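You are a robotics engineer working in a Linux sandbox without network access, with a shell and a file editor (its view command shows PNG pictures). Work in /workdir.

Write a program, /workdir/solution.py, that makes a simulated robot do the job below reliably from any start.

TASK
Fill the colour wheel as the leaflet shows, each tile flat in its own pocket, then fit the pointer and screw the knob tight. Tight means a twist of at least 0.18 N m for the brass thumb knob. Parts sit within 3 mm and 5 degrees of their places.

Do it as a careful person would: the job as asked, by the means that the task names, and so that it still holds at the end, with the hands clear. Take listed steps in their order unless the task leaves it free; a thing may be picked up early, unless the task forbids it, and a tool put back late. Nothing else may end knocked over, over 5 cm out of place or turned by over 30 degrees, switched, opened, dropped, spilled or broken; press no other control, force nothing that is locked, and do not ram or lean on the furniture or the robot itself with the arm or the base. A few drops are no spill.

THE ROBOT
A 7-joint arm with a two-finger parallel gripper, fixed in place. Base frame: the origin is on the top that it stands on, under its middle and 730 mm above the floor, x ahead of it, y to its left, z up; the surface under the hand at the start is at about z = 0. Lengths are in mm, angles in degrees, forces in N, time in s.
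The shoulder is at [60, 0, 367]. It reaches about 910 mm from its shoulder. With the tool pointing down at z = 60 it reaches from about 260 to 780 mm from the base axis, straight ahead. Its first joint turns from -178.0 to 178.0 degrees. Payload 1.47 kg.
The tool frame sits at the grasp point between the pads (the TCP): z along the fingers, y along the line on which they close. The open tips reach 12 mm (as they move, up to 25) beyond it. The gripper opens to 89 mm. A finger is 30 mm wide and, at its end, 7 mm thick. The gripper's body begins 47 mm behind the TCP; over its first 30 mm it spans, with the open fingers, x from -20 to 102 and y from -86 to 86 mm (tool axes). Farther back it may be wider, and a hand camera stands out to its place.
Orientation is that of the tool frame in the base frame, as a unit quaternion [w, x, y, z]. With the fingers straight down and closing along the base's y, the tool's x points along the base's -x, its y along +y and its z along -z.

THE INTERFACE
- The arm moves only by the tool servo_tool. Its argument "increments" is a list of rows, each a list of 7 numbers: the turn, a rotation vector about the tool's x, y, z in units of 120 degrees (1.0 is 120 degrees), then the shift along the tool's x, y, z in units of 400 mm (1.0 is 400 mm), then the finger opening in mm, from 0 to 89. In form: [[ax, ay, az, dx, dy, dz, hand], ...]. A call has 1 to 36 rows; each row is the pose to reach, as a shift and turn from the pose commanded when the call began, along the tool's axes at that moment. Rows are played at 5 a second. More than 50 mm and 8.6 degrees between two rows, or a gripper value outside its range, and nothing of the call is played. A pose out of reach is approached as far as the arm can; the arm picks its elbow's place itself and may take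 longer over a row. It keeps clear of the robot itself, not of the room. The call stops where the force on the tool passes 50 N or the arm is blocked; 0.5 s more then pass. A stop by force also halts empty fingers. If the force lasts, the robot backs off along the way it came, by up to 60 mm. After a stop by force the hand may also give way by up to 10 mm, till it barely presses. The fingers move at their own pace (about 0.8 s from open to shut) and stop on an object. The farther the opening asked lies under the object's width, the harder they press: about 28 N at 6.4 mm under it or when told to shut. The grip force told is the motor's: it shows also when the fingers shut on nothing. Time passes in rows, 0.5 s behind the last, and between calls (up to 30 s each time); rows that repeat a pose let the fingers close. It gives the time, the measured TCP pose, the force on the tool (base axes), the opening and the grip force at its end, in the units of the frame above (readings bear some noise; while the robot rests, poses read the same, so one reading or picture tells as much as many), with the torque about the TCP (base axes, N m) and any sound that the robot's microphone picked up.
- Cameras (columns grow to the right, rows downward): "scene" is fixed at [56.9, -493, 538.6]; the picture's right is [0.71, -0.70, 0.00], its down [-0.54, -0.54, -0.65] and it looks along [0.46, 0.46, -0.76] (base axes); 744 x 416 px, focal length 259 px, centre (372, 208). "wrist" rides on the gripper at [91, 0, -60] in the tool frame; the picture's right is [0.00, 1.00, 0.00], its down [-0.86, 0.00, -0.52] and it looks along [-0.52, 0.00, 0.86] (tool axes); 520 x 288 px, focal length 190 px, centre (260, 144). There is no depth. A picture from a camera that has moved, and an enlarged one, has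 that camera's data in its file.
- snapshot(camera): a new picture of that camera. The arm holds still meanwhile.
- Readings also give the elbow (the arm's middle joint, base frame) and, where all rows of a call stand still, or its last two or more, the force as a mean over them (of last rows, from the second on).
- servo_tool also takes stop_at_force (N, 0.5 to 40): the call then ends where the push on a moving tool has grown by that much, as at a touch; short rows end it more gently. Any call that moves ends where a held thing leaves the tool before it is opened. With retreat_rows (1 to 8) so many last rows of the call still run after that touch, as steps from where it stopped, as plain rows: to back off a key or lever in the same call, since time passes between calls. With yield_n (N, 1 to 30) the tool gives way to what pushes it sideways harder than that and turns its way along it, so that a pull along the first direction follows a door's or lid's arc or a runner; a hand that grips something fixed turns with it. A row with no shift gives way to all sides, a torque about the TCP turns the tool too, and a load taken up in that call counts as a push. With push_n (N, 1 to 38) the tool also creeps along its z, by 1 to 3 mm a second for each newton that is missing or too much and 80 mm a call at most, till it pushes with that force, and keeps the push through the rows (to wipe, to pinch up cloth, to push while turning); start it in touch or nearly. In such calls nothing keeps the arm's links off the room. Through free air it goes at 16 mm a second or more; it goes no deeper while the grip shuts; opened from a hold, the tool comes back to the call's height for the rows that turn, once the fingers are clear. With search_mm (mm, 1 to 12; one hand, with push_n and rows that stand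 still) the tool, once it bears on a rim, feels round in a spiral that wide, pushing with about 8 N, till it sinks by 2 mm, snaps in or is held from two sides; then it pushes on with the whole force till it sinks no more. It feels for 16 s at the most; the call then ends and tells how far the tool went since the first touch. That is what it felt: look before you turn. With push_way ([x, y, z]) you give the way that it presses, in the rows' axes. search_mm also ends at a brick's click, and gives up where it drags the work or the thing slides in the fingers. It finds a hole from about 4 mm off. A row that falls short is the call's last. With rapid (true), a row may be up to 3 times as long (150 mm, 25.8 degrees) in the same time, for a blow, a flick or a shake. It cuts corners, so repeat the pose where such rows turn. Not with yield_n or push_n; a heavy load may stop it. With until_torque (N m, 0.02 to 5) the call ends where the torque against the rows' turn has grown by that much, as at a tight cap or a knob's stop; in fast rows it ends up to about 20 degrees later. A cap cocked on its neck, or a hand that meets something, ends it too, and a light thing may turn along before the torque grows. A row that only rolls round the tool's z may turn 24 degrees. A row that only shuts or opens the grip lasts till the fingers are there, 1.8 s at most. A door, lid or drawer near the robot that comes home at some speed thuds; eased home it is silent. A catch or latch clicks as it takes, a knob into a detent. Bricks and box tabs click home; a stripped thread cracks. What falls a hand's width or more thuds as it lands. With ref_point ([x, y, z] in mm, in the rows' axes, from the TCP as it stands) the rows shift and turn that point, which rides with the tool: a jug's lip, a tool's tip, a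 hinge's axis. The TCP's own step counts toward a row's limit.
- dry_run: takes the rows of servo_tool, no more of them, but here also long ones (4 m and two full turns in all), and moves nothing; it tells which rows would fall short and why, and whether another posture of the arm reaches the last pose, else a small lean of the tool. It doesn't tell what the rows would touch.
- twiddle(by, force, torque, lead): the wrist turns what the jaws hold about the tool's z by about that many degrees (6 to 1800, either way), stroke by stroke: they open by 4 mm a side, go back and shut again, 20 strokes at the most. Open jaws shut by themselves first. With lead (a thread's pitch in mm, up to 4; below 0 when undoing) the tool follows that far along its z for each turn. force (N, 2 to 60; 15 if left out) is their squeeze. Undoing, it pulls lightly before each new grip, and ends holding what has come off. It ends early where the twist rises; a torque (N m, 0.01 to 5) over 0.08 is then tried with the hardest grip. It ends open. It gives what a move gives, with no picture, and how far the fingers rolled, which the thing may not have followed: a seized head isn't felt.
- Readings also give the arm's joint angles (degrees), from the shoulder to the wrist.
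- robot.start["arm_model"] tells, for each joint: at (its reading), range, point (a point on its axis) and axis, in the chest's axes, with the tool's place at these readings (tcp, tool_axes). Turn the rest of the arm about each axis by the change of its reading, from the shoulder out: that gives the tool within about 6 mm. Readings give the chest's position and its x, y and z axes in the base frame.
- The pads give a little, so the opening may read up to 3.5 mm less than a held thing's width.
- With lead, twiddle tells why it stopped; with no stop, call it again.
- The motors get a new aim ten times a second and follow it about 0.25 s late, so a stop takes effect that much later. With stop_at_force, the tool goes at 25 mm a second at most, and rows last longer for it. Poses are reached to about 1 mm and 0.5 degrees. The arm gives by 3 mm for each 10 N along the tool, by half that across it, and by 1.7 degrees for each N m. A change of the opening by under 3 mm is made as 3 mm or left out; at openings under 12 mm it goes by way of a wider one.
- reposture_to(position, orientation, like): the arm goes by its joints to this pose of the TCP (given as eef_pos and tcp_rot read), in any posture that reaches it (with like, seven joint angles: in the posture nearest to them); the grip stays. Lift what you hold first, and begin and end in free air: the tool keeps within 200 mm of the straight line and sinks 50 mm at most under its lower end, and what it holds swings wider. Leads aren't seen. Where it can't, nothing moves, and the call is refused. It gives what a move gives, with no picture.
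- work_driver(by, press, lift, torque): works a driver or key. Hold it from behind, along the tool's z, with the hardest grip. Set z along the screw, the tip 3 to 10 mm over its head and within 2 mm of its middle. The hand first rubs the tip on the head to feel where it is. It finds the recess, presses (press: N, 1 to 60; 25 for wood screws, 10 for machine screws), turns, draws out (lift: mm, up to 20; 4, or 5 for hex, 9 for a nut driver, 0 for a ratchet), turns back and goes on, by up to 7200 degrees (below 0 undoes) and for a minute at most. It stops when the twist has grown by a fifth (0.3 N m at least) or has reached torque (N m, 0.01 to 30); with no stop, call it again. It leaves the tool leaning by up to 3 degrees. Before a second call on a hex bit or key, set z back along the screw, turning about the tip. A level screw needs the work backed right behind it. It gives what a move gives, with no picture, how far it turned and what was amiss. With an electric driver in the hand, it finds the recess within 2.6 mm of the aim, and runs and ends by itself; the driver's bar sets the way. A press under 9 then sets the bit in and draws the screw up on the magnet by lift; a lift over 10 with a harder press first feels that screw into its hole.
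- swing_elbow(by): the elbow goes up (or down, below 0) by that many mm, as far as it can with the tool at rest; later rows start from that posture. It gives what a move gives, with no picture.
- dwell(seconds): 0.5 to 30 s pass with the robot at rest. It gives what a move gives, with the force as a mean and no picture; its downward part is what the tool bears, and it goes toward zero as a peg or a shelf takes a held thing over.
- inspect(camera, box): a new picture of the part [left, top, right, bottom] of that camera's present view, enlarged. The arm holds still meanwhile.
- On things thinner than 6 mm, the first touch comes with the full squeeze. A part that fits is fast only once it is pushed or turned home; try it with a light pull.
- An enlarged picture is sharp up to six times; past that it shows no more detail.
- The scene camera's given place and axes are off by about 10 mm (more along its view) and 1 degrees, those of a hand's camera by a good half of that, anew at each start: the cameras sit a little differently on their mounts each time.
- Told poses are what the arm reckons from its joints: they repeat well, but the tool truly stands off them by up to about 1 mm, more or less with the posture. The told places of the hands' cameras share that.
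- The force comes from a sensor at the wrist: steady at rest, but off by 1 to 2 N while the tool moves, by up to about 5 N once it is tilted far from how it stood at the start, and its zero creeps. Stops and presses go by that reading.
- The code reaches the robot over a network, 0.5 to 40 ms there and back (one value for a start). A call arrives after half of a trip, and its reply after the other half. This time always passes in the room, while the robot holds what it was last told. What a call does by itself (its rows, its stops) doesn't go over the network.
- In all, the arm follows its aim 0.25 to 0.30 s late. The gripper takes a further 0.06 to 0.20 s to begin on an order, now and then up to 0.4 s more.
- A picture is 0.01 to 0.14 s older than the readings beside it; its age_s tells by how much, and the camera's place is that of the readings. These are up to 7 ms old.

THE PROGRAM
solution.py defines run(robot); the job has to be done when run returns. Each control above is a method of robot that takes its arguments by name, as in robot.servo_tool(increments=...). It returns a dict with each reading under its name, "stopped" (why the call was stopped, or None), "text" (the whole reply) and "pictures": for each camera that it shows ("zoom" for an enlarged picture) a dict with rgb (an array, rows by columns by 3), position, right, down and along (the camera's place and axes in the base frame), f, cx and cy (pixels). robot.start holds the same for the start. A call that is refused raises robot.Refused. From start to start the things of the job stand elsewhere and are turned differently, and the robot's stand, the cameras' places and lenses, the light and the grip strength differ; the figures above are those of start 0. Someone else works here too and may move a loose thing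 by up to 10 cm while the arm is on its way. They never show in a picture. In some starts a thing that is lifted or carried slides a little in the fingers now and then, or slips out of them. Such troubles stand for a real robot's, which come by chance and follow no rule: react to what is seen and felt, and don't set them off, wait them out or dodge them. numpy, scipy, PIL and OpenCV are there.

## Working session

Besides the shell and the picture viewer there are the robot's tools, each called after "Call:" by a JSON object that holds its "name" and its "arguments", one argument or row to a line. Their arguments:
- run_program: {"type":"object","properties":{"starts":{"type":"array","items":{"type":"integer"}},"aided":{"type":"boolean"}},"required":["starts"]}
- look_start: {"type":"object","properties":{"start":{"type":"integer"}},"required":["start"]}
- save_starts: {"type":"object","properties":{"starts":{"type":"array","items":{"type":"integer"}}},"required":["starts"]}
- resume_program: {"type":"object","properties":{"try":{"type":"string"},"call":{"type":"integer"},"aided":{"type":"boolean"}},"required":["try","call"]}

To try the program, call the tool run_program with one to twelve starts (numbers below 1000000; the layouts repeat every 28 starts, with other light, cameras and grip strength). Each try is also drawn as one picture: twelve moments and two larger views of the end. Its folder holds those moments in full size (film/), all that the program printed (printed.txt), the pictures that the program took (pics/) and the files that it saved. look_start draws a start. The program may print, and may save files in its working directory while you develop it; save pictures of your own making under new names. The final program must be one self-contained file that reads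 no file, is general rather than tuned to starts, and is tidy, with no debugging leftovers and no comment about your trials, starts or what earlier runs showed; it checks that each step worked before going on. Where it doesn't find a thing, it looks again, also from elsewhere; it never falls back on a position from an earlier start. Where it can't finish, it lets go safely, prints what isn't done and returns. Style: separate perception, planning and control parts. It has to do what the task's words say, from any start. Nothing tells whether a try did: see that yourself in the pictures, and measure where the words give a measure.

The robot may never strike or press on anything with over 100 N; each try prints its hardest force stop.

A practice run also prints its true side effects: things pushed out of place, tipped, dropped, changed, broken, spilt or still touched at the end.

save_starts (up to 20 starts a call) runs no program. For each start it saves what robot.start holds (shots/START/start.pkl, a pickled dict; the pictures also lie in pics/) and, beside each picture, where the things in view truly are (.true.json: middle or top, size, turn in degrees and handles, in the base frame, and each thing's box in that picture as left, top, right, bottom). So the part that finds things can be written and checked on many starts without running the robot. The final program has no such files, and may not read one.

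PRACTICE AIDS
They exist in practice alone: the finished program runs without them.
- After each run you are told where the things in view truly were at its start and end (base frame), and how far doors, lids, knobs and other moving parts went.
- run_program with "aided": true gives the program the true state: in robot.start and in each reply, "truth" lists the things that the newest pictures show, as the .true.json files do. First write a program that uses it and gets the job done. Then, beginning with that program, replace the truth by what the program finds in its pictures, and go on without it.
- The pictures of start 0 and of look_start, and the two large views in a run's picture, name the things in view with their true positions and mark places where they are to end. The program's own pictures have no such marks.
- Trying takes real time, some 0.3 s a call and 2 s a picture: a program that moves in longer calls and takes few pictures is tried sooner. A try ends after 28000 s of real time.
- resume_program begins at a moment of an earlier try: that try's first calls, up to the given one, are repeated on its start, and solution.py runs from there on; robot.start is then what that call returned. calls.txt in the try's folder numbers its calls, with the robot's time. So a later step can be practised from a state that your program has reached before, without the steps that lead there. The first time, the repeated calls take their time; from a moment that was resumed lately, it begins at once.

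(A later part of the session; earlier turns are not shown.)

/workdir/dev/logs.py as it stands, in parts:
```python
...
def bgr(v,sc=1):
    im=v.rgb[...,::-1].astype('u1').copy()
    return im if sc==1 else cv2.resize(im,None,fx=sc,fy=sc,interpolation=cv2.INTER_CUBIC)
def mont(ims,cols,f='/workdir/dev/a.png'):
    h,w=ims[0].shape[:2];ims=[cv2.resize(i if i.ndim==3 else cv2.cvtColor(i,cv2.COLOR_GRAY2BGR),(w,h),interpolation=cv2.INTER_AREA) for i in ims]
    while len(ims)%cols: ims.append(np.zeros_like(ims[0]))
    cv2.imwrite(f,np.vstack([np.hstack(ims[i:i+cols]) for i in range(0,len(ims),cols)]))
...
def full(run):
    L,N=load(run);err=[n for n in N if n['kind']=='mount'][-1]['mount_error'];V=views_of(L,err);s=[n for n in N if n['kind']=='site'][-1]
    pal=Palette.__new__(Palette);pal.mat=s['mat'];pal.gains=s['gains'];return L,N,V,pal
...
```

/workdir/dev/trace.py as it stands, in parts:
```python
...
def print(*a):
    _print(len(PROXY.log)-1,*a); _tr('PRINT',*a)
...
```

```bash
cd /workdir/runs; for s in 3 8 15 24; do echo == $s; grep -h "RES\|tilt T\|tilt F" 018_start$s/trace.txt | cut -c1-200 | sed 's/RES //; s/  */ /g; s/ \[\]$//'; done; tail -n 4 018_start8/calls.txt | cut -c1-300
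```

```text
== 3
44 t78 pD 2.00 h 6.85 -0.74 end [ 2.56 0.09 -0.74 -0.33 0.23 0.34] wheel [ 0.32 -1.91 -0.01] held [-0.8 -0.64 0.1 0.08 -0.09 -0.06] 10.90 ['the tool went since the first touch: [-0.5, -3.5,
53 t96 pG 2.00 h 4.54 -1.76 end [ 1.49 0.75 -1.76 -0.2 0.21 -0.05] wheel [ 1.55 -1.1 -0.02] held [-0.37 -0.5 0.01 -0.02 0.03 0.79] 11.10
57 t104 tilt False True [-0.59 -1.26 2.3 ] False 0.23
64 t111 pF 2.00 h 1.18 -1.42 end [-0.28 -1.58 -1.42 0.01 0.14 -0.07] wheel [-0.39 -0.89 -0.25] held [ 0.91 1.27 -0.02 0.02 -0.02 -0.73] 9.40
70 t119 pB 3.00 h 5.32 4.02 end [ 2.16 2.61 4.02 0.17 -0.46 0.25] wheel [ 0.12 -0.1 -0.09] held [ 0.21 -0.42 0.11 0.12 -0.14 0.17] 6.30
76 t127 pB2 3.00 h 4.62 4.62 end [ 2.56 -0.47 4.62 -0.17 -0.25 0.07] wheel [-0.11 0.17 0.03] held [ 0.11 -0.02 0.1 0.14 -0.17 -0.25] 6.00
82 t135 pC 3.00 h 4.54 2.54 end [ 0.7 -1.93 2.54 -0.06 -0.1 -0.21] wheel [ 0.19 -0.12 -0.01] held [-0.06 -0.14 0.09 0.18 -0.21 -0.26] 5.70
91 t146 pD 3.00 h 4.88 -2.02 end [-1.03 -0.89 -2.02 0.24 0.06 0.46] wheel [-0.25 0.19 0.05] held [-0.02 0.34 -0.3 -0.42 0.49 0.18] 5.10 ['the tool went since the first touch: [-0.5, -0.6,
100 t163 pG 3.00 h 5.75 -0.75 end [ 0.51 2.09 -0.75 -0.12 -0.09 0.26] wheel [1.21 0.18 0.16] held [-0.53 -0.52 3.17 0.03 -0.04 0.15] 10.80
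104 t169 tilt False True [ 2.26 -1.11 2.18] True 4.19
108 t172 pF 3.00 h 4.78 4.96 end [ 2.1 -1.25 4.96 0.2 -3.44 0.11] wheel [0.05 0.18 0.1 ] held [ 0. 0.01 0.03 0. -0. -0.15] 7.30
114 t180 pB 2.00 h 6.95 5.95 end [-1.79 0.89 5.95 0.34 0.72 -0.25] wheel [-0.03 -0.33 -0.12] held [-0.28 0.07 0.04 -0.06 0.07 0.04] 5.60
120 t188 pB2 2.00 h 6.12 6.02 end [-1.19 -2.94 6.02 -0.28 -0.08 -0.09] wheel [0.23 0.45 0.14] held [ 0.03 -0.02 0.04 0. -0. -0.2 ] 6.10
126 t195 pC 2.00 h 6.39 5.90 end [-0.75 -1.96 5.9 -0.33 0.26 0.16] wheel [-0.18 -0.15 -0.04] held [ 0.08 -0.06 0.04 -0.02 0.02 -0.31] 5.20
135 t222 pD 2.00 h 5.25 0.14 end [ 0.49 0.71 0.14 -0.04 -0.09 -0.69] wheel [ 0.07 0.17 -1.11] held [ 0.49 0.57 0.01 0.68 -0.78 -0.58] 20.60 ['the tool went since the first touch: [0.8, 0.6, 
144 t238 pG 2.00 h 6.06 0.55 end [-0.57 -1.72 0.55 0.45 -0.15 0.19] wheel [-1.3 -0.08 -0.57] held [-0.88 -1.03 -3.32 -0.69 0.79 1.01] 10.60
148 t246 tilt False True [-1.05 -0.18 2.91] False 0.48
155 t253 pF 2.00 h 0.29 -1.62 end [-0.54 -0.43 -1.62 -0.16 0.39 -0.09] wheel [-0.06 0.29 0.02] held [ 0.97 0.99 -0.02 0.07 -0.08 0.12] 8.80
161 t261 pB 3.00 h 4.77 3.08 end [ 1.14 -1.81 3.08 -0.74 -0.36 0.35] wheel [-0.01 -0.15 -0.01] held [ 0.17 -0.28 0.1 0.17 -0.2 -0.07] 6.30
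167 t270 pB2 3.00 h 4.84 3.94 end [-0.43 -3.23 3.94 -0.02 -0.13 -0.29] wheel [0.02 0.02 0.05] held [-0.5 -0.23 0.11 -0.02 0.02 -0.38] 6.20
173 t277 pC 3.00 h 4.78 3.18 end [-1.24 3.12 3.18 0.13 -0.04 0.11] wheel [-0.02 0.11 -0.03] held [-0.32 -0.09 0.09 0.07 -0.08 0. ] 5.60
182 t294 pD 3.00 h 3.56 -2.76 end [-0.73 -1.89 -2.76 0.15 -0.39 0.84] wheel [-0.35 -0.13 -0.06] held [ 1.04 0.83 -0.29 -0.16 0.19 0.34] 11.40 ['the tool went since the first touch: [-2.9, 2.5
188 t307 pG 3.00 h 5.71 3.31 end [-2.36 -2.07 3.31 -0.13 -0.13 -0.15] wheel [-0.46 2.01 0.05] held [-0.84 -0.96 0.08 -0.15 0.17 -2.54] 10.80
192 t313 tilt False True [2.6 3.1 2.93] True 6.80
196 t316 pF 3.00 h 5.39 5.16 end [ 2.5 2.5 5.16 -0.04 -6.25 -0.1 ] wheel [-0.28 -0.01 0.01] held [-0.27 0.19 0.11 -0.02 0.03 0.5 ] 6.90
205 t329 pB 2.00 h 2.57 -1.43 end [-0.01 -0.11 -1.43 -0. -0.09 -0.05] wheel [ 0.29 -0.51 0. ] held [ 1.32 1.01 -0.24 0.1 -0.12 2.88] 6.70
214 t341 pB2 2.00 h 2.43 0.23 end [-0.97 -1.24 0.23 -0.08 0.25 0.15] wheel [-0.3 -0.16 -0.01] held [-0.54 -0.17 0.04 -0.03 0.04 -0.66] 6.20
223 t354 pC 2.00 h 2.95 -1.66 end [-0.29 -0.95 -1.66 -0.04 0.18 -0.03] wheel [-0.45 -1.29 -0.37] held [-0.31 -0.62 -0.01 -0.01 0.02 0.72] 6.50
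231 t364 pD 2.00 h 1.22 1.22 end [-1.46 -0.54 1.22 0.12 -0.32 0.12] wheel [ 0.15 0.01 -0.11] held [ 1.02 0.95 0.02 0.03 -0.04 -0.54] 3.90
240 t381 pG 2.00 h 5.08 -0.91 end [ 1.09 -2. -0.91 -0.09 0.17 0.16] wheel [-0.88 -1.04 -0.34] held [-1.69 -1.5 0.02 -0.06 0.07 -0.39] 11.20
244 t389 tilt False True [0.77 0.49 1.8 ] True 3.30
248 t392 pF 2.00 h 3.19 2.38 end [ 0.64 0.83 2.38 0.12 -2.64 -0.14] wheel [ 0.03 -0.01 -0.02] held [ 0.21 -0.04 0.1 0.15 -0.18 1.04] 8.80
257 t405 pB 3.00 h 2.82 -1.58 end [-0.16 -1.31 -1.58 0.02 0.23 -0.11] wheel [-0.22 -0.88 -0.28] held [ 0.85 1.12 -0.17 -0.11 0.14 -0.37] 6.90
263 t413 pB2 3.00 h 2.97 2.27 end [-0.05 -2.83 2.27 -0.29 -0.65 0.13] wheel [-0.21 -0.04 -0.02] held [ 1.19 0.91 3.8 -0.15 0.17 -0.85] 6.10
== 8
80 t146 pB 3.00 h 5.18 -0.92 end [ 1.53 1.09 -0.92 0.01 0.1 0.22] wheel [ 0.34 -0.34 -0.12] held [-1.51 -0.71 1.77 -0.03 0.05 -0.07] 6.60
89 t159 pB2 3.00 h 4.22 1.42 end [1.1 0.35 1.42 0.14 0.1 0.17] wheel [-0.05 0.3 0.05] held [ 1.23 0.64 -1.79 0.05 -0.08 0.04] 6.80
95 t166 pC 3.00 h 5.27 3.16 end [-3.12 -1.1 3.16 -0.13 -0.02 0.11] wheel [-0.32 -0.12 0.1 ] held [ 0.15 0.14 2.57 0.45 -0.8 -0.08] 5.50
104 t180 pD 3.00 h 5.71 -0.30 end [ 1.19 0.9 -0.3 -0.28 0.64 -0.41] wheel [ 0.33 -0.12 -0.18] held [ 0.54 0.26 -2.31 -0.59 1.06 0.31] 7.70 ['the tool went since the first touch: [-3.2, 0.4,
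113 t196 pG 3.00 h 5.59 1.11 end [ 0.12 0.34 1.11 0.18 -0.45 -0.03] wheel [ 0.1 -0.05 0.04] held [ 1.91 0.87 0.47 0.02 -0.04 0.45] 10.70
117 t203 tilt True True [ 3.89 -2.29 5.05] True 5.43
121 t206 pF 3.00 h 5.12 5.08 end [ 4.55 -1.95 5.08 0.02 -5.19 -0.2 ] wheel [-0.12 0.1 -0.09] held [-0.03 0.25 0.05 -0.22 0.39 -1.57] 7.30
127 t214 pB 2.00 h 5.85 4.02 end [-1.54 0.55 4.02 0.13 0.67 0.25] wheel [-0.14 0.03 0.27] held [ 0.77 0.49 0.42 -0.08 0.14 -0.36] 6.20
133 t222 pB2 2.00 h 4.53 4.42 end [ 1.78 -1.58 4.42 -0.15 -0.21 0.01] wheel [ 0.2 0.08 -0.14] held [ 0.1 -0.05 0.15 -0.02 0.03 0.76] 6.00
== 15
58 t106 tilt False True [ 1.99 -1.34 1.56] True 3.62
62 t110 pF 2.00 h 4.56 3.56 end [ 1.27 -1.32 3.56 0.31 -3.56 -0.11] wheel [ 0.04 0.03 -0.04] held [ 0.72 -0.34 0.08 -0.15 -0.18 -1.09] 8.30
68 t117 pB 3.00 h 8.34 6.24 end [-3.2 -1.59 6.24 0.01 0.36 0.04] wheel [0.01 0.11 0.05] held [-0.47 -0.14 0.05 -0.33 -0.39 2.5 ] 5.30
74 t125 pB2 3.00 h 6.49 6.19 end [ 3.09 -0.36 6.19 0.11 -0.04 0.13] wheel [-0.02 -0.29 0.01] held [ 0.46 -0.05 0.18 -0.65 -0.74 -0.82] 6.30
80 t132 pC 3.00 h 6.20 5.30 end [-1.37 -1.38 5.3 -0.53 -0.14 -0.33] wheel [-0.02 0.21 -0.04] held [ 0.13 -0.64 0.05 -0.45 -0.5 1.4 ] 5.50
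89 t147 pD 3.00 h 5.91 -0.49 end [-2.09 0.46 -0.49 0.2 -0.01 0.15] wheel [0.85 1.09 0.21] held [ 0.65 -0.13 -0.26 0.89 1.01 -1.81] 8.70 ['the tool went since the first touch: [1.2, -3.1, -6.
95 t160 pG 3.00 h 5.30 3.10 end [-0.78 0.44 3.1 -0.16 -0.07 -0.08] wheel [ 0.59 0.39 -0.09] held [ 0.07 -0.13 0.16 -0.31 -0.37 0.29] 10.70
99 t164 tilt False True [5.05 2.31 2.91] True 9.77
103 t167 pF 3.00 h 6.83 6.46 end [ 4.18 2.44 6.46 -0.15 -8.99 0.02] wheel [ 0.18 -0.01 -0.11] held [-0.23 0.03 0.09 0.4 0.45 1.15] 5.70
109 t176 pB 2.00 h 5.00 4.20 end [-0.39 2.16 4.2 0.15 0.01 0.04] wheel [-0.35 -0.05 0.2 ] held [-0.24 0.22 0.01 0.8 0.89 -0.44] 6.30
115 t184 pB2 2.00 h 4.85 2.96 end [ 0.78 -0.1 2.96 -0.39 -0.37 -0.27] wheel [ 0.34 0.22 -0.14] held [ 0.16 -0.04 0.12 -0.12 -0.14 -0.15] 6.30
121 t191 pC 2.00 h 4.57 3.97 end [-0.27 1.49 3.97 0.04 0.02 -0.03] wheel [-0.32 -0.08 0.13] held [-0.22 0.12 0.04 0.59 0.67 0.11] 5.50
129 t202 pD 2.00 h -0.92 -0.92 end [ 0.63 -0.48 -0.92 -0.01 -0.12 0.05] wheel [ 0.25 0.16 -0.16] held [-1.48 1.38 -0.47 -1.14 -1.3 -0.43] 4.30
138 t218 pG 2.00 h 5.76 -0.14 end [-0.39 -2.22 -0.14 0.02 -0.01 0.15] wheel [-0.79 0.85 -0.21] held [ 0.94 -0.81 0.01 -0.24 -0.27 -0.32] 10.90
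142 t226 tilt False True [ 0.69 -0.75 2.43] False 0.35
149 t233 pF 2.00 h 0.74 -0.16 end [ 0.7 -0.67 -0.16 -0.07 0.15 0.15] wheel [ 0.17 0.03 -0.12] held [-0.83 0.8 -0.02 0.3 0.35 -0.48] 8.70
155 t241 pB 3.00 h 6.27 5.58 end [ 0.92 2.37 5.58 0.22 -0.1 -0.22] wheel [-0.23 0.04 0.09] held [-0.11 0.22 0.04 0.5 0.6 -0.76] 5.90
161 t249 pB2 3.00 h 6.41 6.11 end [ 1.01 -3.08 6.11 0.04 0.3 -0.12] wheel [-0.01 -0.14 -0.02] held [ 0.35 -0.44 0.21 -0.73 -0.86 1.76] 6.30
== 24
64 t112 pD 2.00 h 3.98 -1.92 end [ 1.07 1.37 -1.92 0.39 -0.47 0.07] wheel [-0.47 0.25 0.06] held [ 0.23 0.35 0.13 0.68 -0.4 0.44] 8.20 ['the tool went since the first touch: [-2.8, -1.4,
70 t124 pG 2.00 h 5.41 3.50 end [-0.45 -1.61 3.5 -0.12 -0.12 0.19] wheel [ 1.33 -0.5 0.03] held [-0.12 -0.31 0.17 -0.41 0.24 -0.82] 10.80
74 t133 tilt False True [0.9 1.77 2.38] True 0.12
81 t140 pF 2.00 h 0.18 -0.92 end [ 1.19 0.39 -0.92 -0.19 -0.6 0.1 ] wheel [ 0.07 -0.24 0.03] held [-0.5 -0.19 -0.23 0.24 -0.14 0.56] 9.50
87 t147 pB 3.00 h 5.31 4.82 end [-3.16 -1.38 4.82 -0.17 0.07 0.12] wheel [-0.32 0.24 -0.03] held [ 0.4 0.39 0.17 0.57 -0.34 0.35] 6.10
93 t155 pB2 3.00 h 5.24 4.64 end [-0.89 -0.79 4.64 -0.14 0.05 0.09] wheel [-0.04 -0.24 0.01] held [-0.01 -0.28 0.08 -0.37 0.22 -0.12] 6.20
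102 t167 pC 3.00 h 4.75 -1.55 end [ 0.03 0.91 -1.55 -0.26 -0.09 -0.04] wheel [ 0.3 -0.17 0.11] held [-0.93 -1.3 1.83 -0.47 0.28 -0.69] 5.70
111 t181 pD 3.00 h 6.12 0.29 end [ 0.66 1.82 0.29 0.45 -0.22 0.24] wheel [0.08 0.07 0.06] held [ 1.1 1.56 -2.01 0.25 -0.14 0.55] 7.50 ['the tool went since the first touch: [-3.7, -0.6, -5
120 t198 pG 3.00 h 5.82 -0.98 end [-2.04 1.12 -0.98 0.01 -0.25 0.07] wheel [ 1.66 -0.23 0.08] held [ 0.41 0.72 2.02 -0.01 0. 0.08] 10.80
124 t204 tilt False True [1.95 1.95 2.43] True 6.19
128 t207 pF 3.00 h 3.71 3.86 end [ 2.07 2.02 3.86 -0.08 -5.4 0.01] wheel [ 0.32 -0.42 0.13] held [-0.08 0.1 -0.03 0.2 -0.12 -0.23] 7.10
137 t219 pB 2.00 h 5.26 0.16 end [ 0.73 -0.03 0.16 0.23 -0.13 0.12] wheel [-0.19 -0.16 -0.06] held [ 0.09 0.15 -1.93 0.1 -0.06 0.04] 6.00
146 t231 pB2 2.00 h 2.59 -1.61 end [ 1.43 0.9 -1.61 -0.09 -0.17 -0.03] wheel [0.24 0.22 0.07] held [-0.72 -1.35 -0.01 0.05 -0.03 -0.25] 6.10
155 t243 pC 2.00 h 4.11 -1.48 end [ 0.99 -0.18 -1.48 -0.27 0.17 -0.36] wheel [-0.13 0.07 -0.11] held [ 0.59 1.1 0.04 -0.01 0.01 0.7 ] 6.00
161 t266 pD 2.00 h 3.87 3.57 end [ 0.58 -2.02 3.57 -0.24 -0.11 0.3 ] wheel [-1.6 -4.04 -1.53] held [ 0.14 0.12 0.18 0.24 -0.14 -1.91] 20.60 ['the tool went since the first touch: [0.2, -0.5,
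170 t283 pG 2.00 h 3.08 -1.22 end [ 0.34 1.91 -1.22 0.45 -0.34 -0.25] wheel [0.49 0.04 0.18] held [-0.32 -0.4 -0.24 -0.05 0.03 1.39] 10.90
174 t290 tilt False True [0.56 0.39 2.25] True 0.72
181 t297 pF 2.00 h 0.57 -0.53 end [ 0.98 0.04 -0.53 0.03 -0.71 -0.05] wheel [-0.2 0.05 0.04] held [-0.19 -0.35 -0.13 -0.56 0.33 0.41] 8.50
187 t305 pB 3.00 h 5.47 4.17 end [ 1.95 -1.3 4.17 -0.33 -0.07 -0.26] wheel [ 0.12 0.14 -0.07] held [ 0.57 0.65 0.18 1.04 -0.63 1.32] 6.10
193 t313 pB2 3.00 h 5.57 5.07 end [-0.74 -0.11 5.07 -0.09 -0.06 0.25] wheel [-0.16 -0.53 -0.11] held [-0.11 -0.14 0.13 0.01 -0.01 -1.15] 6.10
134 222.9 s servo_tool
135 225.1 s servo_tool
136 227.6 s servo_tool
137 228.6 s servo_tool
```

```bash
cd /workdir/runs; echo 8; awk '$1>=250 && $1<=345' 017_start8/trace.txt | cut -c1-170; echo 15; awk '$1>=215 && $1<=262' 017_start15/trace.txt | cut -c1-150; echo 24;  awk '$1>=228 && $1<=260' 017_start24/trace.txt | cut -c1-150
```

```text
8
252 t427  probe (0, 1.5) [-0.5   0.96  9.92]
255 t431  probe (0, -1.5) [-0.31 -1.28 10.14]
258 t435 rolled 11.10 [ -12.2   -1.    -2.7  158.1    1.2   26.5 -159.8]
259 t435  held 1 [-0.12  0.19  0.1   0.32  0.1  -0.2 ] 0.53
259 t435  held 4 [-0.05  0.47  0.47  8.31  2.57  1.7 ] 0.79
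259 t435  wheel [-0.05 -0.45  0.08  0.09 -0.    0.16] 0.92
261 t439  touch knob (0, 0) [-0.27  0.29 10.69 -0.23  0.01  0.28] 27.60
263 t444 first None -7.30 [ 3.3 -1.5  0.7] [ 0.04 -0.15  0.01] [ -4.5   1.9 -10.5 158.6   5.7  23.6 157.2] [ -0.8   -0.03  -3.47  -0.07  -0.26 -40.04]
265 t446 pull -6.18 0.20
270 t453  wheel [-3.27 -0.38  0.18  0.19 -0.08 -0.11] 0.91
270 t453  seated pointer [-0.75 -1.16 -0.25  0.17  0.47  0.15] 0.91
270 t453 yaws wheel [355.06 -76.18] -45.13 knob 5.80 0.50
272 t461 stroke None 319.90 2.00 27.60 [ 3.1 -4.7  4.8] 0.04
274 t464 PRINT setback: a move ended early: fell short
277 t467  let go
293 t495  straighten [-77.2  -8.5  -2.2 143.5 -16.4  48.4  97. ]
298 t505  straighten [ 29.4 -37.6   1.8 165.3  -6.3  62.3  45.1]
307 t522  straighten [-62.6   2.4  -4.3 133.7 -15.4  37.1  47.4]
310 t526 PRINT setback: the knob is not in sight
314 t537  straighten [ 27.4  27.2  -3.2  99.2 -10.5  46.4  41.3]
323 t551  straighten [-82.4 -19.9  -0.5 156.5 -16.   37.1  64.2]
328 t561  straighten [ 30.2 -37.4   0.8 165.2  -6.8  62.3  45.4]
337 t578  straighten [-63.    2.4  -4.  133.7 -15.   37.   46.7]
340 t581 PRINT setback: the knob is not in sight
344 t592  straighten [ 27.3  27.1  -2.9  99.2 -10.8  46.5  41.3]
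15
217 t367  let go
218 t367  wheel [ 0.03  0.44  0.44  0.08 -0.01 -0.07] 0.94
218 t367  seated red tint [ 0.15  0.28  0.58 -0.15 -1.82 -0.11] 1.00
222 t374 measure pointer 2 [728.17 113.42  18.91] yaw 44.73 tilt 0.84 0.56
222 t374 PRINT setback: the outline of the pointer is unclear
226 t380 measure pointer 2 [729.29 114.33  21.46] yaw 44.68 tilt 1.11 0.77
226 t380  grip pointer pitch 0.00 [ 10. 679.  45.  35.  -0.  -0.] [ -1. 375.  89.  45.  -0.  -0.]
228 t383  pre [-0.43 -0.13  0.04  0.03  0.13  0.29] 0.81
232 t391  held 1 [ 0.74  0.12 -0.02  0.   -0.46 -0.31] 0.97
232 t391  wheel [ 0.11 -0.2   0.21 -0.06 -0.11  0.08] 0.97
235 t393  held 1 [ 0.03  0.    0.02  0.   -0.21  0.01] 0.97
235 t393  wheel [-0.18  0.12  0.21 -0.05 -0.08  0.  ] 0.97
237 t396  touch pointer (0, 0) [ 0.5  -0.08 25.98  0.2  -0.14 -0.16] 24.00
239 t397  held 1 [-0.57 -0.04  0.13 -0.    0.8  -0.03] 0.92
239 t397  wheel [-0.28 -0.35  0.36 -0.08  0.01 -0.1 ] 0.98
241 t400  touch pointer (0, 0) [-0.49  0.   24.08 -0.08  0.21  0.42] 24.00
243 t401  held 1 [ 0.32  0.05  0.08 -0.    0.38 -0.03] 0.92
243 t401  wheel [-0.08  0.07  0.4  -0.04  0.01  0.2 ] 0.97
245 t404  touch pointer (-0.7, 0) [-0.73 -0.49 24.22 -0.29  0.1  -0.31] 24.00
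247 t405  held 1 [ 0.64  0.    0.06 -0.    0.16  0.01] 0.95
247 t405  wheel [ 0.42  0.24  0.14 -0.01 -0.08 -0.12] 0.96
249 t408  touch pointer (0.7, 0) [ 0.41  0.45 24.24  0.12  0.15 -0.18] 24.00
251 t409  held 1 [ 0.39 -0.01  0.05 -0.    0.11  0.  ] 0.92
251 t409  wheel [-0.23 -0.    0.18 -0.07 -0.06  0.02] 0.97
253 t412  touch pointer (0, 0.7) [ 0.04 -0.77 24.37 -0.12 -0.33  0.21] 24.00
255 t413  held 1 [ 0.27 -0.03  0.05 -0.    0.15 -0.  ] 0.90
255 t413  wheel [-0.19 -0.01  0.37 -0.06  0.04 -0.09] 0.97
257 t416  touch pointer (0, -0.7) [-0.34  0.24 24.3  -0.01  0.36 -0.11] 24.00
259 t417  held 1 [-0.    0.01  0.03 -0.    0.09 -0.01] 0.92
259 t417  wheel [ 0.48 -0.28  0.32 -0.07 -0.06  0.09] 0.97
261 t420  touch pointer (0, 0) [ 0.36  0.58 24.4  -0.13 -0.1   0.31] 24.00
262 t421 PRINT setback: the pointer does not go in
24
228 t362  let go
229 t362  wheel [0.28 0.16 0.23 0.08 0.02 0.01] 0.95
229 t362  seated pointer [-0.56 -0.21  0.35  0.03  0.09  0.06] 0.86
235 t377  straighten [  2.8  44.8  -4.5  88.3 -16.4  78.3 -56.6]
238 t382 measure knob 4 [492.48 -95.84  14.31] yaw 122.46 tilt 95.05 0.71
238 t382 PRINT setback: no grip on the knob is in reach
247 t400 measure knob 4 [493.02 -94.92  13.89] yaw 95.32 tilt 90.40 0.74
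247 t400 PRINT setback: no grip on the knob is in reach
255 t417  straighten [-31.7  19.8   8.7 128.7  32.   41.3  37.4]
258 t421 measure knob 4 [492.82 -95.86  14.1 ] yaw 98.03 tilt 92.49 0.75
258 t421 PRINT setback: no grip on the knob is in reach
```

```bash
cd /workdir/runs; awk '$1>=215 && $1<=251' 017_start8/trace.txt | cut -c1-130; cd ../dev; cat > t33.py <<'E'
from logs import *
L,N,V,pal=full('017_start8')
for c in range(260,276):
    n,k,r=L[c]
    if n!='inspect': print(c,n,{a:b for a,b in k.items() if a!='increments'},r['eef_pos'],r['wrist_force'],r['opening'],r['stopped'])
ims=[bgr(V[c]) for c in (259,270)]
L,N,V,pal=full('017_start24');ims+=[bgr(V[c]) for c in sorted(V) if 229<c<=238][-4:]
L,N,V,pal=full('017_start12');ims+=[bgr(V[c]) for c in sorted(V) if 63<c<=69][-2:]
L,N,V,pal=full('017_start3');ims+=[bgr(V[c]) for c in sorted(V) if 123<c<=141][:4]
mont(ims,3)
E
python t33.py
```

```text
218 t374 measure knob 4 [ 187.36 -376.86   11.87] yaw 7.20 tilt 1.38 0.96
218 t374  grip knob pitch 0.00 [-71. 398.  41.   9.  -0.  -0.] [-15. 308. 106. -10.  -0.   0.]
220 t380  pre [-0.12  0.25 -0.45 -0.02 -0.01 -0.06] 0.86
224 t389  straighten [-16.1  -5.    1.5 162.    0.6  23.   10. ]
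225 t389  held 1 [-0.03  0.58 -0.06 -0.32 -0.12 -0.27] 0.70
225 t389  held 4 [-0.65  2.01 -1.31 -4.12 -1.44  1.55] 0.86
225 t389  wheel [ 0.34  0.14  0.32 -0.07  0.02  0.03] 0.86
229 t392  held 1 [ 0.04 -0.08  0.08  0.33  0.11  0.43] 0.87
229 t392  wheel [ 0.14  0.14  0.2  -0.08 -0.04 -0.11] 0.87
231 t396  touch knob (0, 0) [-0.05 -0.31  9.94  0.06  0.1  -0.03] 27.60
234 t400  probe (1, 0) [ 0.7   0.23 10.01]
237 t404  probe (2, 0) [ 0.64 -0.08 10.21]
240 t408  probe (3, 0) [ 3.07 -0.2  10.07]
243 t413  probe (-1, 0) [-1.68  0.21 10.04]
246 t417  probe (-2, 0) [-2.91  0.76  9.15]
249 t422  probe (-3, 0) [-3.34  0.09  5.52]
260 servo_tool {} [357.1, -77.7, 122.9] [0.2, 0.0, -0.5] 27.6 None
261 servo_tool {'stop_at_force': 3.0} [357.6, -78.0, 117.0] [-0.2, 0.1, 1.1] 27.6 stopped in row 10: the force on the tool changed by as much as was asked; the commanded pose now lies on the row's line, as far along as the tool got
262 dwell {'seconds': 0.5} [357.6, -78.0, 117.0] [-0.1, 0.0, 0.9] 27.6 None
263 servo_tool {'push_n': 5} [358.0, -78.5, 109.7] [3.3, -1.5, 0.7] 27.6 None
264 servo_tool {} [355.5, -77.4, 109.8] [-1.0, -1.4, -4.5] 27.6 None
265 dwell {'seconds': 0.5} [356.1, -77.2, 109.9] [-1.3, -0.5, -6.2] 27.6 None
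266 servo_tool {} [356.3, -77.2, 109.9] [-2.0, 0.4, -1.3] 27.6 None
267 servo_tool {} [356.3, -77.2, 109.8] [-0.1, 0.2, -0.2] 39.6 None
268 servo_tool {} [357.9, -77.9, 109.5] [-0.1, 0.0, 0.4] 39.6 None
269 servo_tool {} [357.9, -78.6, 109.4] [-0.2, 0.4, 0.2] 39.6 None
271 servo_tool {} [358.1, -78.5, 109.4] [-0.1, 0.9, 0.4] 27.6 None
272 servo_tool {'push_n': 4, 'until_torque': 0.08} [362.6, -81.0, 108.3] [3.1, -4.7, 4.8] 27.6 None
273 servo_tool {} [362.6, -81.0, 108.3] [-0.4, 0.4, 0.4] 40.4 None
274 servo_tool {} [351.4, -74.8, 105.9] [0.7, -3.8, 1.6] 41.2 None
275 servo_tool {} [351.4, -75.1, 105.9] [-0.1, 0.2, 0.4] 52.4 None
```

View /workdir/dev/a.png

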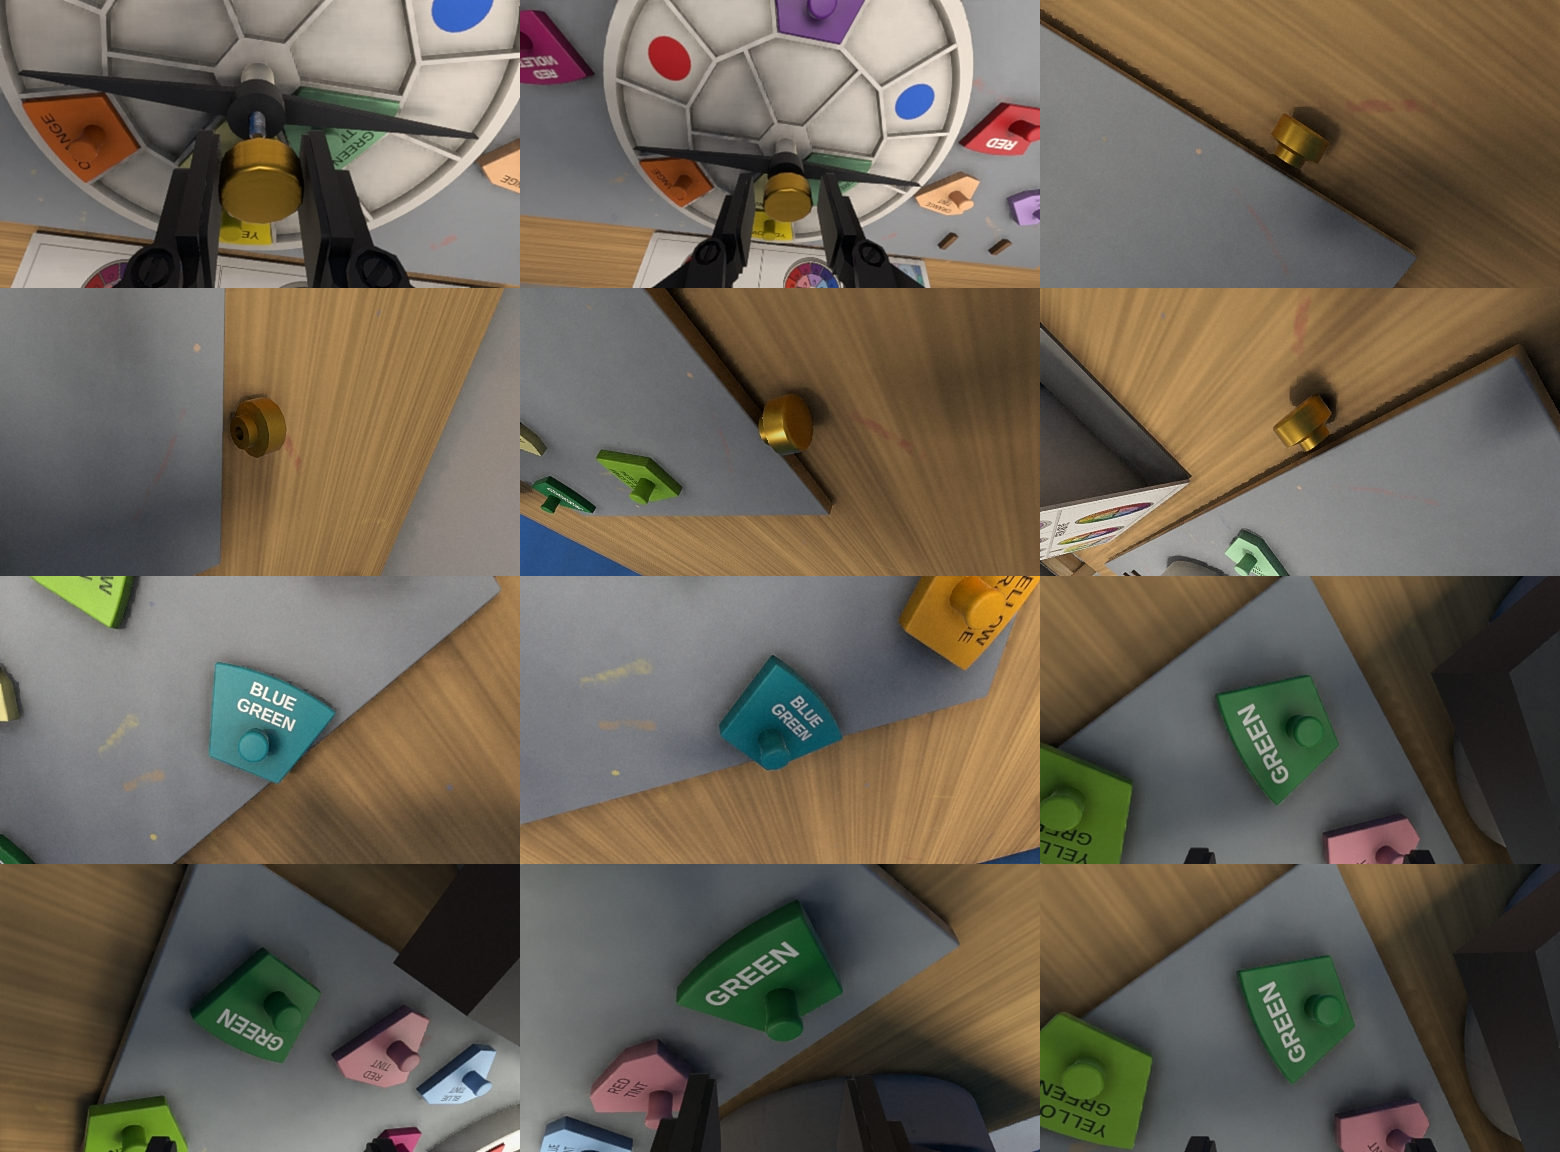

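```bash
cd /workdir/dev; cat > t33.py <<'E'
from logs import *
L,N,V,pal=full('017_start8')
for c in (263,264,271,272,273,274):
    n,k,r=L[c];print(c,np.array(k['increments'][-1])*[120,120,120,400,400,400,1],r['tcp_rot'],r['joint angles']);
    if c in(272,274):print(r['text'][:900])
E
python t33.py; cat src/34_*
```

```text
263 [  0.   0. 320.   0.   0.   0.   0.] [-0.029, -0.022, 0.999, 0.026] [-4.5, 1.9, -10.5, 158.6, 5.7, 23.6, 157.2]
264 [-0.    0.   -0.    0.17  0.16 -2.99  0.  ] [-0.033, -0.024, 0.999, 0.025] [-4.4, 1.7, -10.5, 158.7, 5.0, 24.1, 157.7]
271 [-0.  0.  0.  0. -0.  0.  0.] [0.001, 0.307, 0.952, 0.002] [-8.0, 0.5, -6.7, 162.0, 0.7, 17.4, -159.6]
272 [  0.   0. 320.   0.   0.   0.   0.] [0.007, -0.035, 0.999, -0.002] [-2.0, 1.4, -12.7, 161.7, 1.0, 16.1, 160.3]
time_s: 460.6
eef_pos: [362.6, -81.0, 108.3]
tcp_rot: [0.007, -0.035, 0.999, -0.002]
wrist_force: [3.1, -4.7, 4.8]
wrist_torque: [-0.21, -0.06, 0.05]
opening: 27.6
grasp_force: 27.5
joint angles: [-2.0, 1.4, -12.7, 161.7, 1.0, 16.1, 160.3]
elbow: [117.9, -13.9, 659.2]
joints allow a turn about the tool's z of: [10.0, -330.0]
chest position: [-0.0, 0.2, 367.0]
chest axes: [[1.0, 0.0, 0.0001], [0.0, 1.0, 0.0], [-0.0001, 0.0, 1.0]]
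273 [ 0. -0. -0.  0. -0.  0. 40.] [0.007, -0.034, 0.999, -0.002] [-2.0, 1.4, -12.7, 161.7, 0.9, 16.1, 160.5]
274 [-0.26  0.79 -0.    7.19  5.32 -0.12 40.  ] [-0.005, -0.038, 0.999, 0.001] [-1.7, 0.5, -12.6, 162.9, 0.1, 17.2, 161.3]
time_s: 463.7
eef_pos: [351.4, -74.8, 105.9]
tcp_rot: [-0.005, -0.038, 0.999, 0.001]
wrist_force: [0.7, -3.8, 1.6]
wrist_torque: [-0.12, -0.06, -0.01]
opening: 41.2
grasp_force: 2.7
joint angles: [-1.7, 0.5, -12.6, 162.9, 0.1, 17.2, 161.3]
elbow: [114.0, -13.1, 660.0]
joints allow a turn about the tool's z of: [10.0, -330.0]
chest position: [-0.0, 0.2, 367.0]
chest axes: [[1.0, 0.0, 0.0], [0.0, 1.0, 0.0], [0.0, 0.0, 1.0]]
# ======================================================================================
# Perception: the loose parts
# ======================================================================================

COMPASS = ring(1.0, count=32)[:, :2]


class Palette:
    """Tells colours apart in the light at hand, by taking the mat for grey."""

    def __init__(self, views, mat):
        self.mat = mat
        spots = level_grid((0, 0), 420, 12, 0).reshape(-1, 3)
        spots = apply(mat, spots[np.abs(spots[:, 1]) < MAT_SIZE[1] / 2 - 15])[None]
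        seen = np.vstack([view.read(view.rgb, view.project(spots))[view.shows(view.project(spots))]
                          for view in views]) + 1
        darker = seen[seen.min(axis=1) < np.percentile(seen.min(axis=1), 55)]
        self.gains = 1 / np.median(darker / darker.mean(axis=1, keepdims=True), axis=0)

    def colours(self, view, blur=0.8):
        return chroma(cv2.GaussianBlur(view.rgb, (0, 0), blur) * self.gains)

    def wood(self, view, colours):
        """The colour that the table has in this view."""
        usual = np.array([0.11, 0.29], np.float32)
        pixels = np.dstack(np.meshgrid(*(np.arange(0, size, 4) for size in colours.shape[1::-1])))
        beyond = (np.abs(apply(inv(self.mat), view.back_project(pixels, 0))[..., :2])
                  - np.array(MAT_SIZE) / 2).max(axis=2)
        picked = colours[::4, ::4][(beyond > 10) & (beyond < 200)]
        picked = picked[norm(picked - usual, axis=1) < 0.09]
        return np.median(picked, axis=0) if len(picked) > 200 else None


def off_paint(name, colours):
    """How far colours lie off a tile's hue, and how strong they are beside its paint."""
    paint = chroma(np.array(TILE_COLOURS[name], np.float32))
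    return colours @ unit(paint[::-1] * (-1, 1)), colours @ paint / (paint @ paint)


def colour_misfit(name, colour):
    """How unlike a tile's paint a colour is; gloss may make it paler, but keeps its hue."""
    sideways, strength = off_paint(name, colour)
    return float(np.hypot(sideways / 0.02, np.log(max(strength, 0.01)) / 0.25))


def brassiness(colours, wood):
    """Positive where the colour is a deeper or greener yellow than the table's."""
    deeper = (colours - (0.0, 0.17) if wood is None else colours - wood) @ unit(np.array([-0.35, 1.0]))
    return np.minimum(deeper - 0.055, colours[..., 1] - 0.8 * np.abs(colours[..., 0]))


def darkness(view):
    return -np.log(view.rgb.max(axis=2) + 12)


def mask_of(name, view, colours, wood):
    """Where a view has the look of this part, and the areas in square mm that it may cover."""
    if name == "pointer":
        dark = cv2.morphologyEx(cv2.GaussianBlur(darkness(view), (0, 0), 0.7), cv2.MORPH_TOPHAT,
                                np.ones_like(view.disc(36)))
        return ((dark > 0.3) & (colours @ (0.6, 0.8) < 0.13)).astype(np.uint8), (1200, 7000)
    if name == "knob":
        mask = cv2.morphologyEx((brassiness(colours, wood) > 0).astype(np.uint8), cv2.MORPH_CLOSE, view.disc(3))
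        cv2.drawContours(mask, cv2.findContours(mask, cv2.RETR_EXTERNAL, cv2.CHAIN_APPROX_NONE)[0], -1, 1, -1)
        return cv2.morphologyEx(mask, cv2.MORPH_OPEN, view.disc(5)), (350, 1600)
    sideways, strength = off_paint(name, colours)
    mask = (np.abs(sideways) < (0.04 if is_tint(name) else 0.06)) & (strength > 0.5) & (strength < 2)
    if wood is not None:
        mask &= norm(colours - wood, axis=2) > 0.04
    mask = cv2.morphologyEx(mask.astype(np.uint8), cv2.MORPH_CLOSE, np.ones((3, 3)))
    return cv2.morphologyEx(mask, cv2.MORPH_OPEN, view.disc(3, least=5)), (1200, 6000)


@dataclass
class Blob:
    """A patch of a view that may be a part."""
    view: View
    outline: np.ndarray
    colour: np.ndarray
    place: np.ndarray

    def extents(self):
        """How far the patch reaches in each direction, and where nothing hides its end."""
        reach = self.outline @ COMPASS.T
        ends = self.outline[reach.argmax(axis=0)]
        return reach.max(axis=0), self.view.shows(ends[:, None] + 2.5 * COMPASS[::4]).all(axis=1)


def find_blobs(names, view, palette, wheel):
    """Yields the name and the patch for all that looks like one of these parts and shows well."""
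    colours = palette.colours(view)
    wood = palette.wood(view, colours)
    for name in names:
        mask, (least, most) = mask_of(name, view, colours, wood)
        for contour in cv2.findContours(mask & view.free, cv2.RETR_EXTERNAL, cv2.CHAIN_APPROX_NONE)[0]:
            hull = cv2.convexHull(contour)[:, 0].astype(float)
            ground = view.back_project(hull, MAT_TOP + WALL_TOP + 4)
            if norm(ground.mean(axis=0)[:2] - wheel[:2, 3]) > RIM_INSIDE:
                ground = view.back_project(hull, MAT_TOP + 6)
            if least < cv2.contourArea(ground[:, :2].astype(np.float32)) < most:
                inside = cv2.drawContours(np.zeros_like(mask), [contour], 0, 1, -1) & mask
                blob = Blob(view, hull, np.median(colours[inside > 0], axis=0),
                            (ground.min(axis=0) + ground.max(axis=0)) / 2)
                if blob.extents()[1].mean() > 0.6:
                    yield name, blob


def lying_turns(tilts, spins):
    """Orientations with each of the tilts in all directions, and each of the spins."""
    axes = [axis for tilt in tilts for axis in ring(tilt, count=12 if tilt % 180 else 1)]
    return np.array([turn(*axis) @ turn(z=spin) for axis in axes for spin in spins])


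TILE_TURNS = lying_turns((0, 20), range(0, 360, 10))
POINTER_TURNS = lying_turns((0,), range(0, 180, 6))
KNOB_TURNS = lying_turns((0, 20, 40, 60, 90, 180), (0,))


def fit_outline(name, blobs, count):
    """Poses at which a part fills the outlines of its patches, each with its misfit in mm."""
    turns, tilt_spread = {"pointer": (POINTER_TURNS, 3), "knob": (KNOB_TURNS, 90)}.get(name, (TILE_TURNS, 15))
    corners = np.vstack(convex_pieces(name))
    middle = (corners.min(axis=0) + corners.max(axis=0)) / 2
    anchor = np.mean([blob.place for blob in blobs], axis=0)
    extents = [blob.extents() for blob in blobs]

    def misses(points):
        return [((blob.view.project(points) @ COMPASS[clear].T).max(axis=-2) - reach[clear])
                * blob.view.pixel_size(blob.place) for blob, (reach, clear) in zip(blobs, extents)]

    def cost(errors, axis):
        return np.log1p(errors ** 2).mean(axis=-1) + 0.03 * (angle_between(axis, UP) / tilt_spread) ** 2

    def refine(orientation):
        def placed(values):
            return shift(*anchor) @ nudge(values) @ orientation @ shift(*-middle)

        def residuals(values):
            return np.concatenate(misses(apply(placed(values), corners)))

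        values = solve(residuals, np.zeros(6), (30, 30, 6 * len(blobs) ** 2, tilt_spread, tilt_spread, 20), 1.5)
        return placed(values), float(np.sqrt(np.expm1(cost(residuals(values), placed(values)[:3, 2]))))

    rough = misses((corners - middle) @ turns[:, :3, :3].transpose(0, 2, 1) + anchor)
    centred = [errors - errors @ COMPASS[clear] @ np.linalg.pinv(COMPASS[clear])
               for errors, (_, clear) in zip(rough, extents)]
    likeliest = np.argsort(cost(np.hstack(centred), turns[:, :3, 2]))[:count]
    return sorted((refine(turns[index]) for index in likeliest), key=lambda result: result[1])


@dataclass
class Sighting:
    """A part as one view shows it; the lower the doubt, the better shape and colour match."""
    name: str
    blob: Blob
    pose: np.ndarray
    doubt: float


def blade_contrast(view, placed):
    """How much darker the pointer's middle line is than what lies on either side; a shadow's is not."""
    lines = view.project(apply(placed, [[(x, y, 3) for x in range(-60, 61, 10)] for y in (0, -24, 24)]))
    levels = [np.median(row[shown]) for row, shown in zip(view.read(darkness(view), lines), view.shows(lines))
              if shown.any()]
    return levels[0] - max(levels[1:]) if len(levels) == 3 else 0.0


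def sight_parts(names, view, palette, wheel, accepts):
    """The sightings of these parts in a view, among the patches that the given function accepts."""
    sightings = []
    for name, blob in find_blobs(names, view, palette, wheel):
        colour_doubt = colour_misfit(name, blob.colour) if name in TILE_COLOURS else 0.0
        if colour_doubt < 4.5 and accepts(name, blob):
            placed, misfit = fit_outline(name, [blob], 3)[0]
            allowed = (1.5 if name == "pointer" else 0.6) + 0.25 * view.pixel_size(blob.place)
            hidden = 1 - blob.extents()[1].mean()
            doubt = 0.6 * colour_doubt + misfit / allowed + 3 * hidden
            if (misfit < 2.5 * allowed and -15 < placed[2, 3] < 70
                    and (name != "pointer" or blade_contrast(view, placed) > 0.28)):
                sightings.append(Sighting(name, blob, placed, doubt))
    return sightings


def assign_parts(names, sightings):
    """Shares the sighted things out among the parts, one each; gives each part's best sighting."""
    things = []
    for sighting in sorted(sightings, key=lambda sighting: sighting.doubt):
        if sighting.name in names:
            same = [thing for thing in things if norm(thing[0].blob.place - sighting.blob.place) < 24]
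            if same:
                same[0].append(sighting)
            else:
                things.append([sighting])
    unseen = 5.0
    doubts = [[min((s.doubt for s in thing if s.name == name), default=unseen) for thing in things]
              for name in names]
    doubts = np.minimum(np.reshape(doubts, (len(names), len(things))), unseen)
    return {names[row]: next(s for s in things[column] if s.name == names[row])
            for row, column in zip(*linear_sum_assignment(doubts)) if doubts[row, column] < unseen}
```

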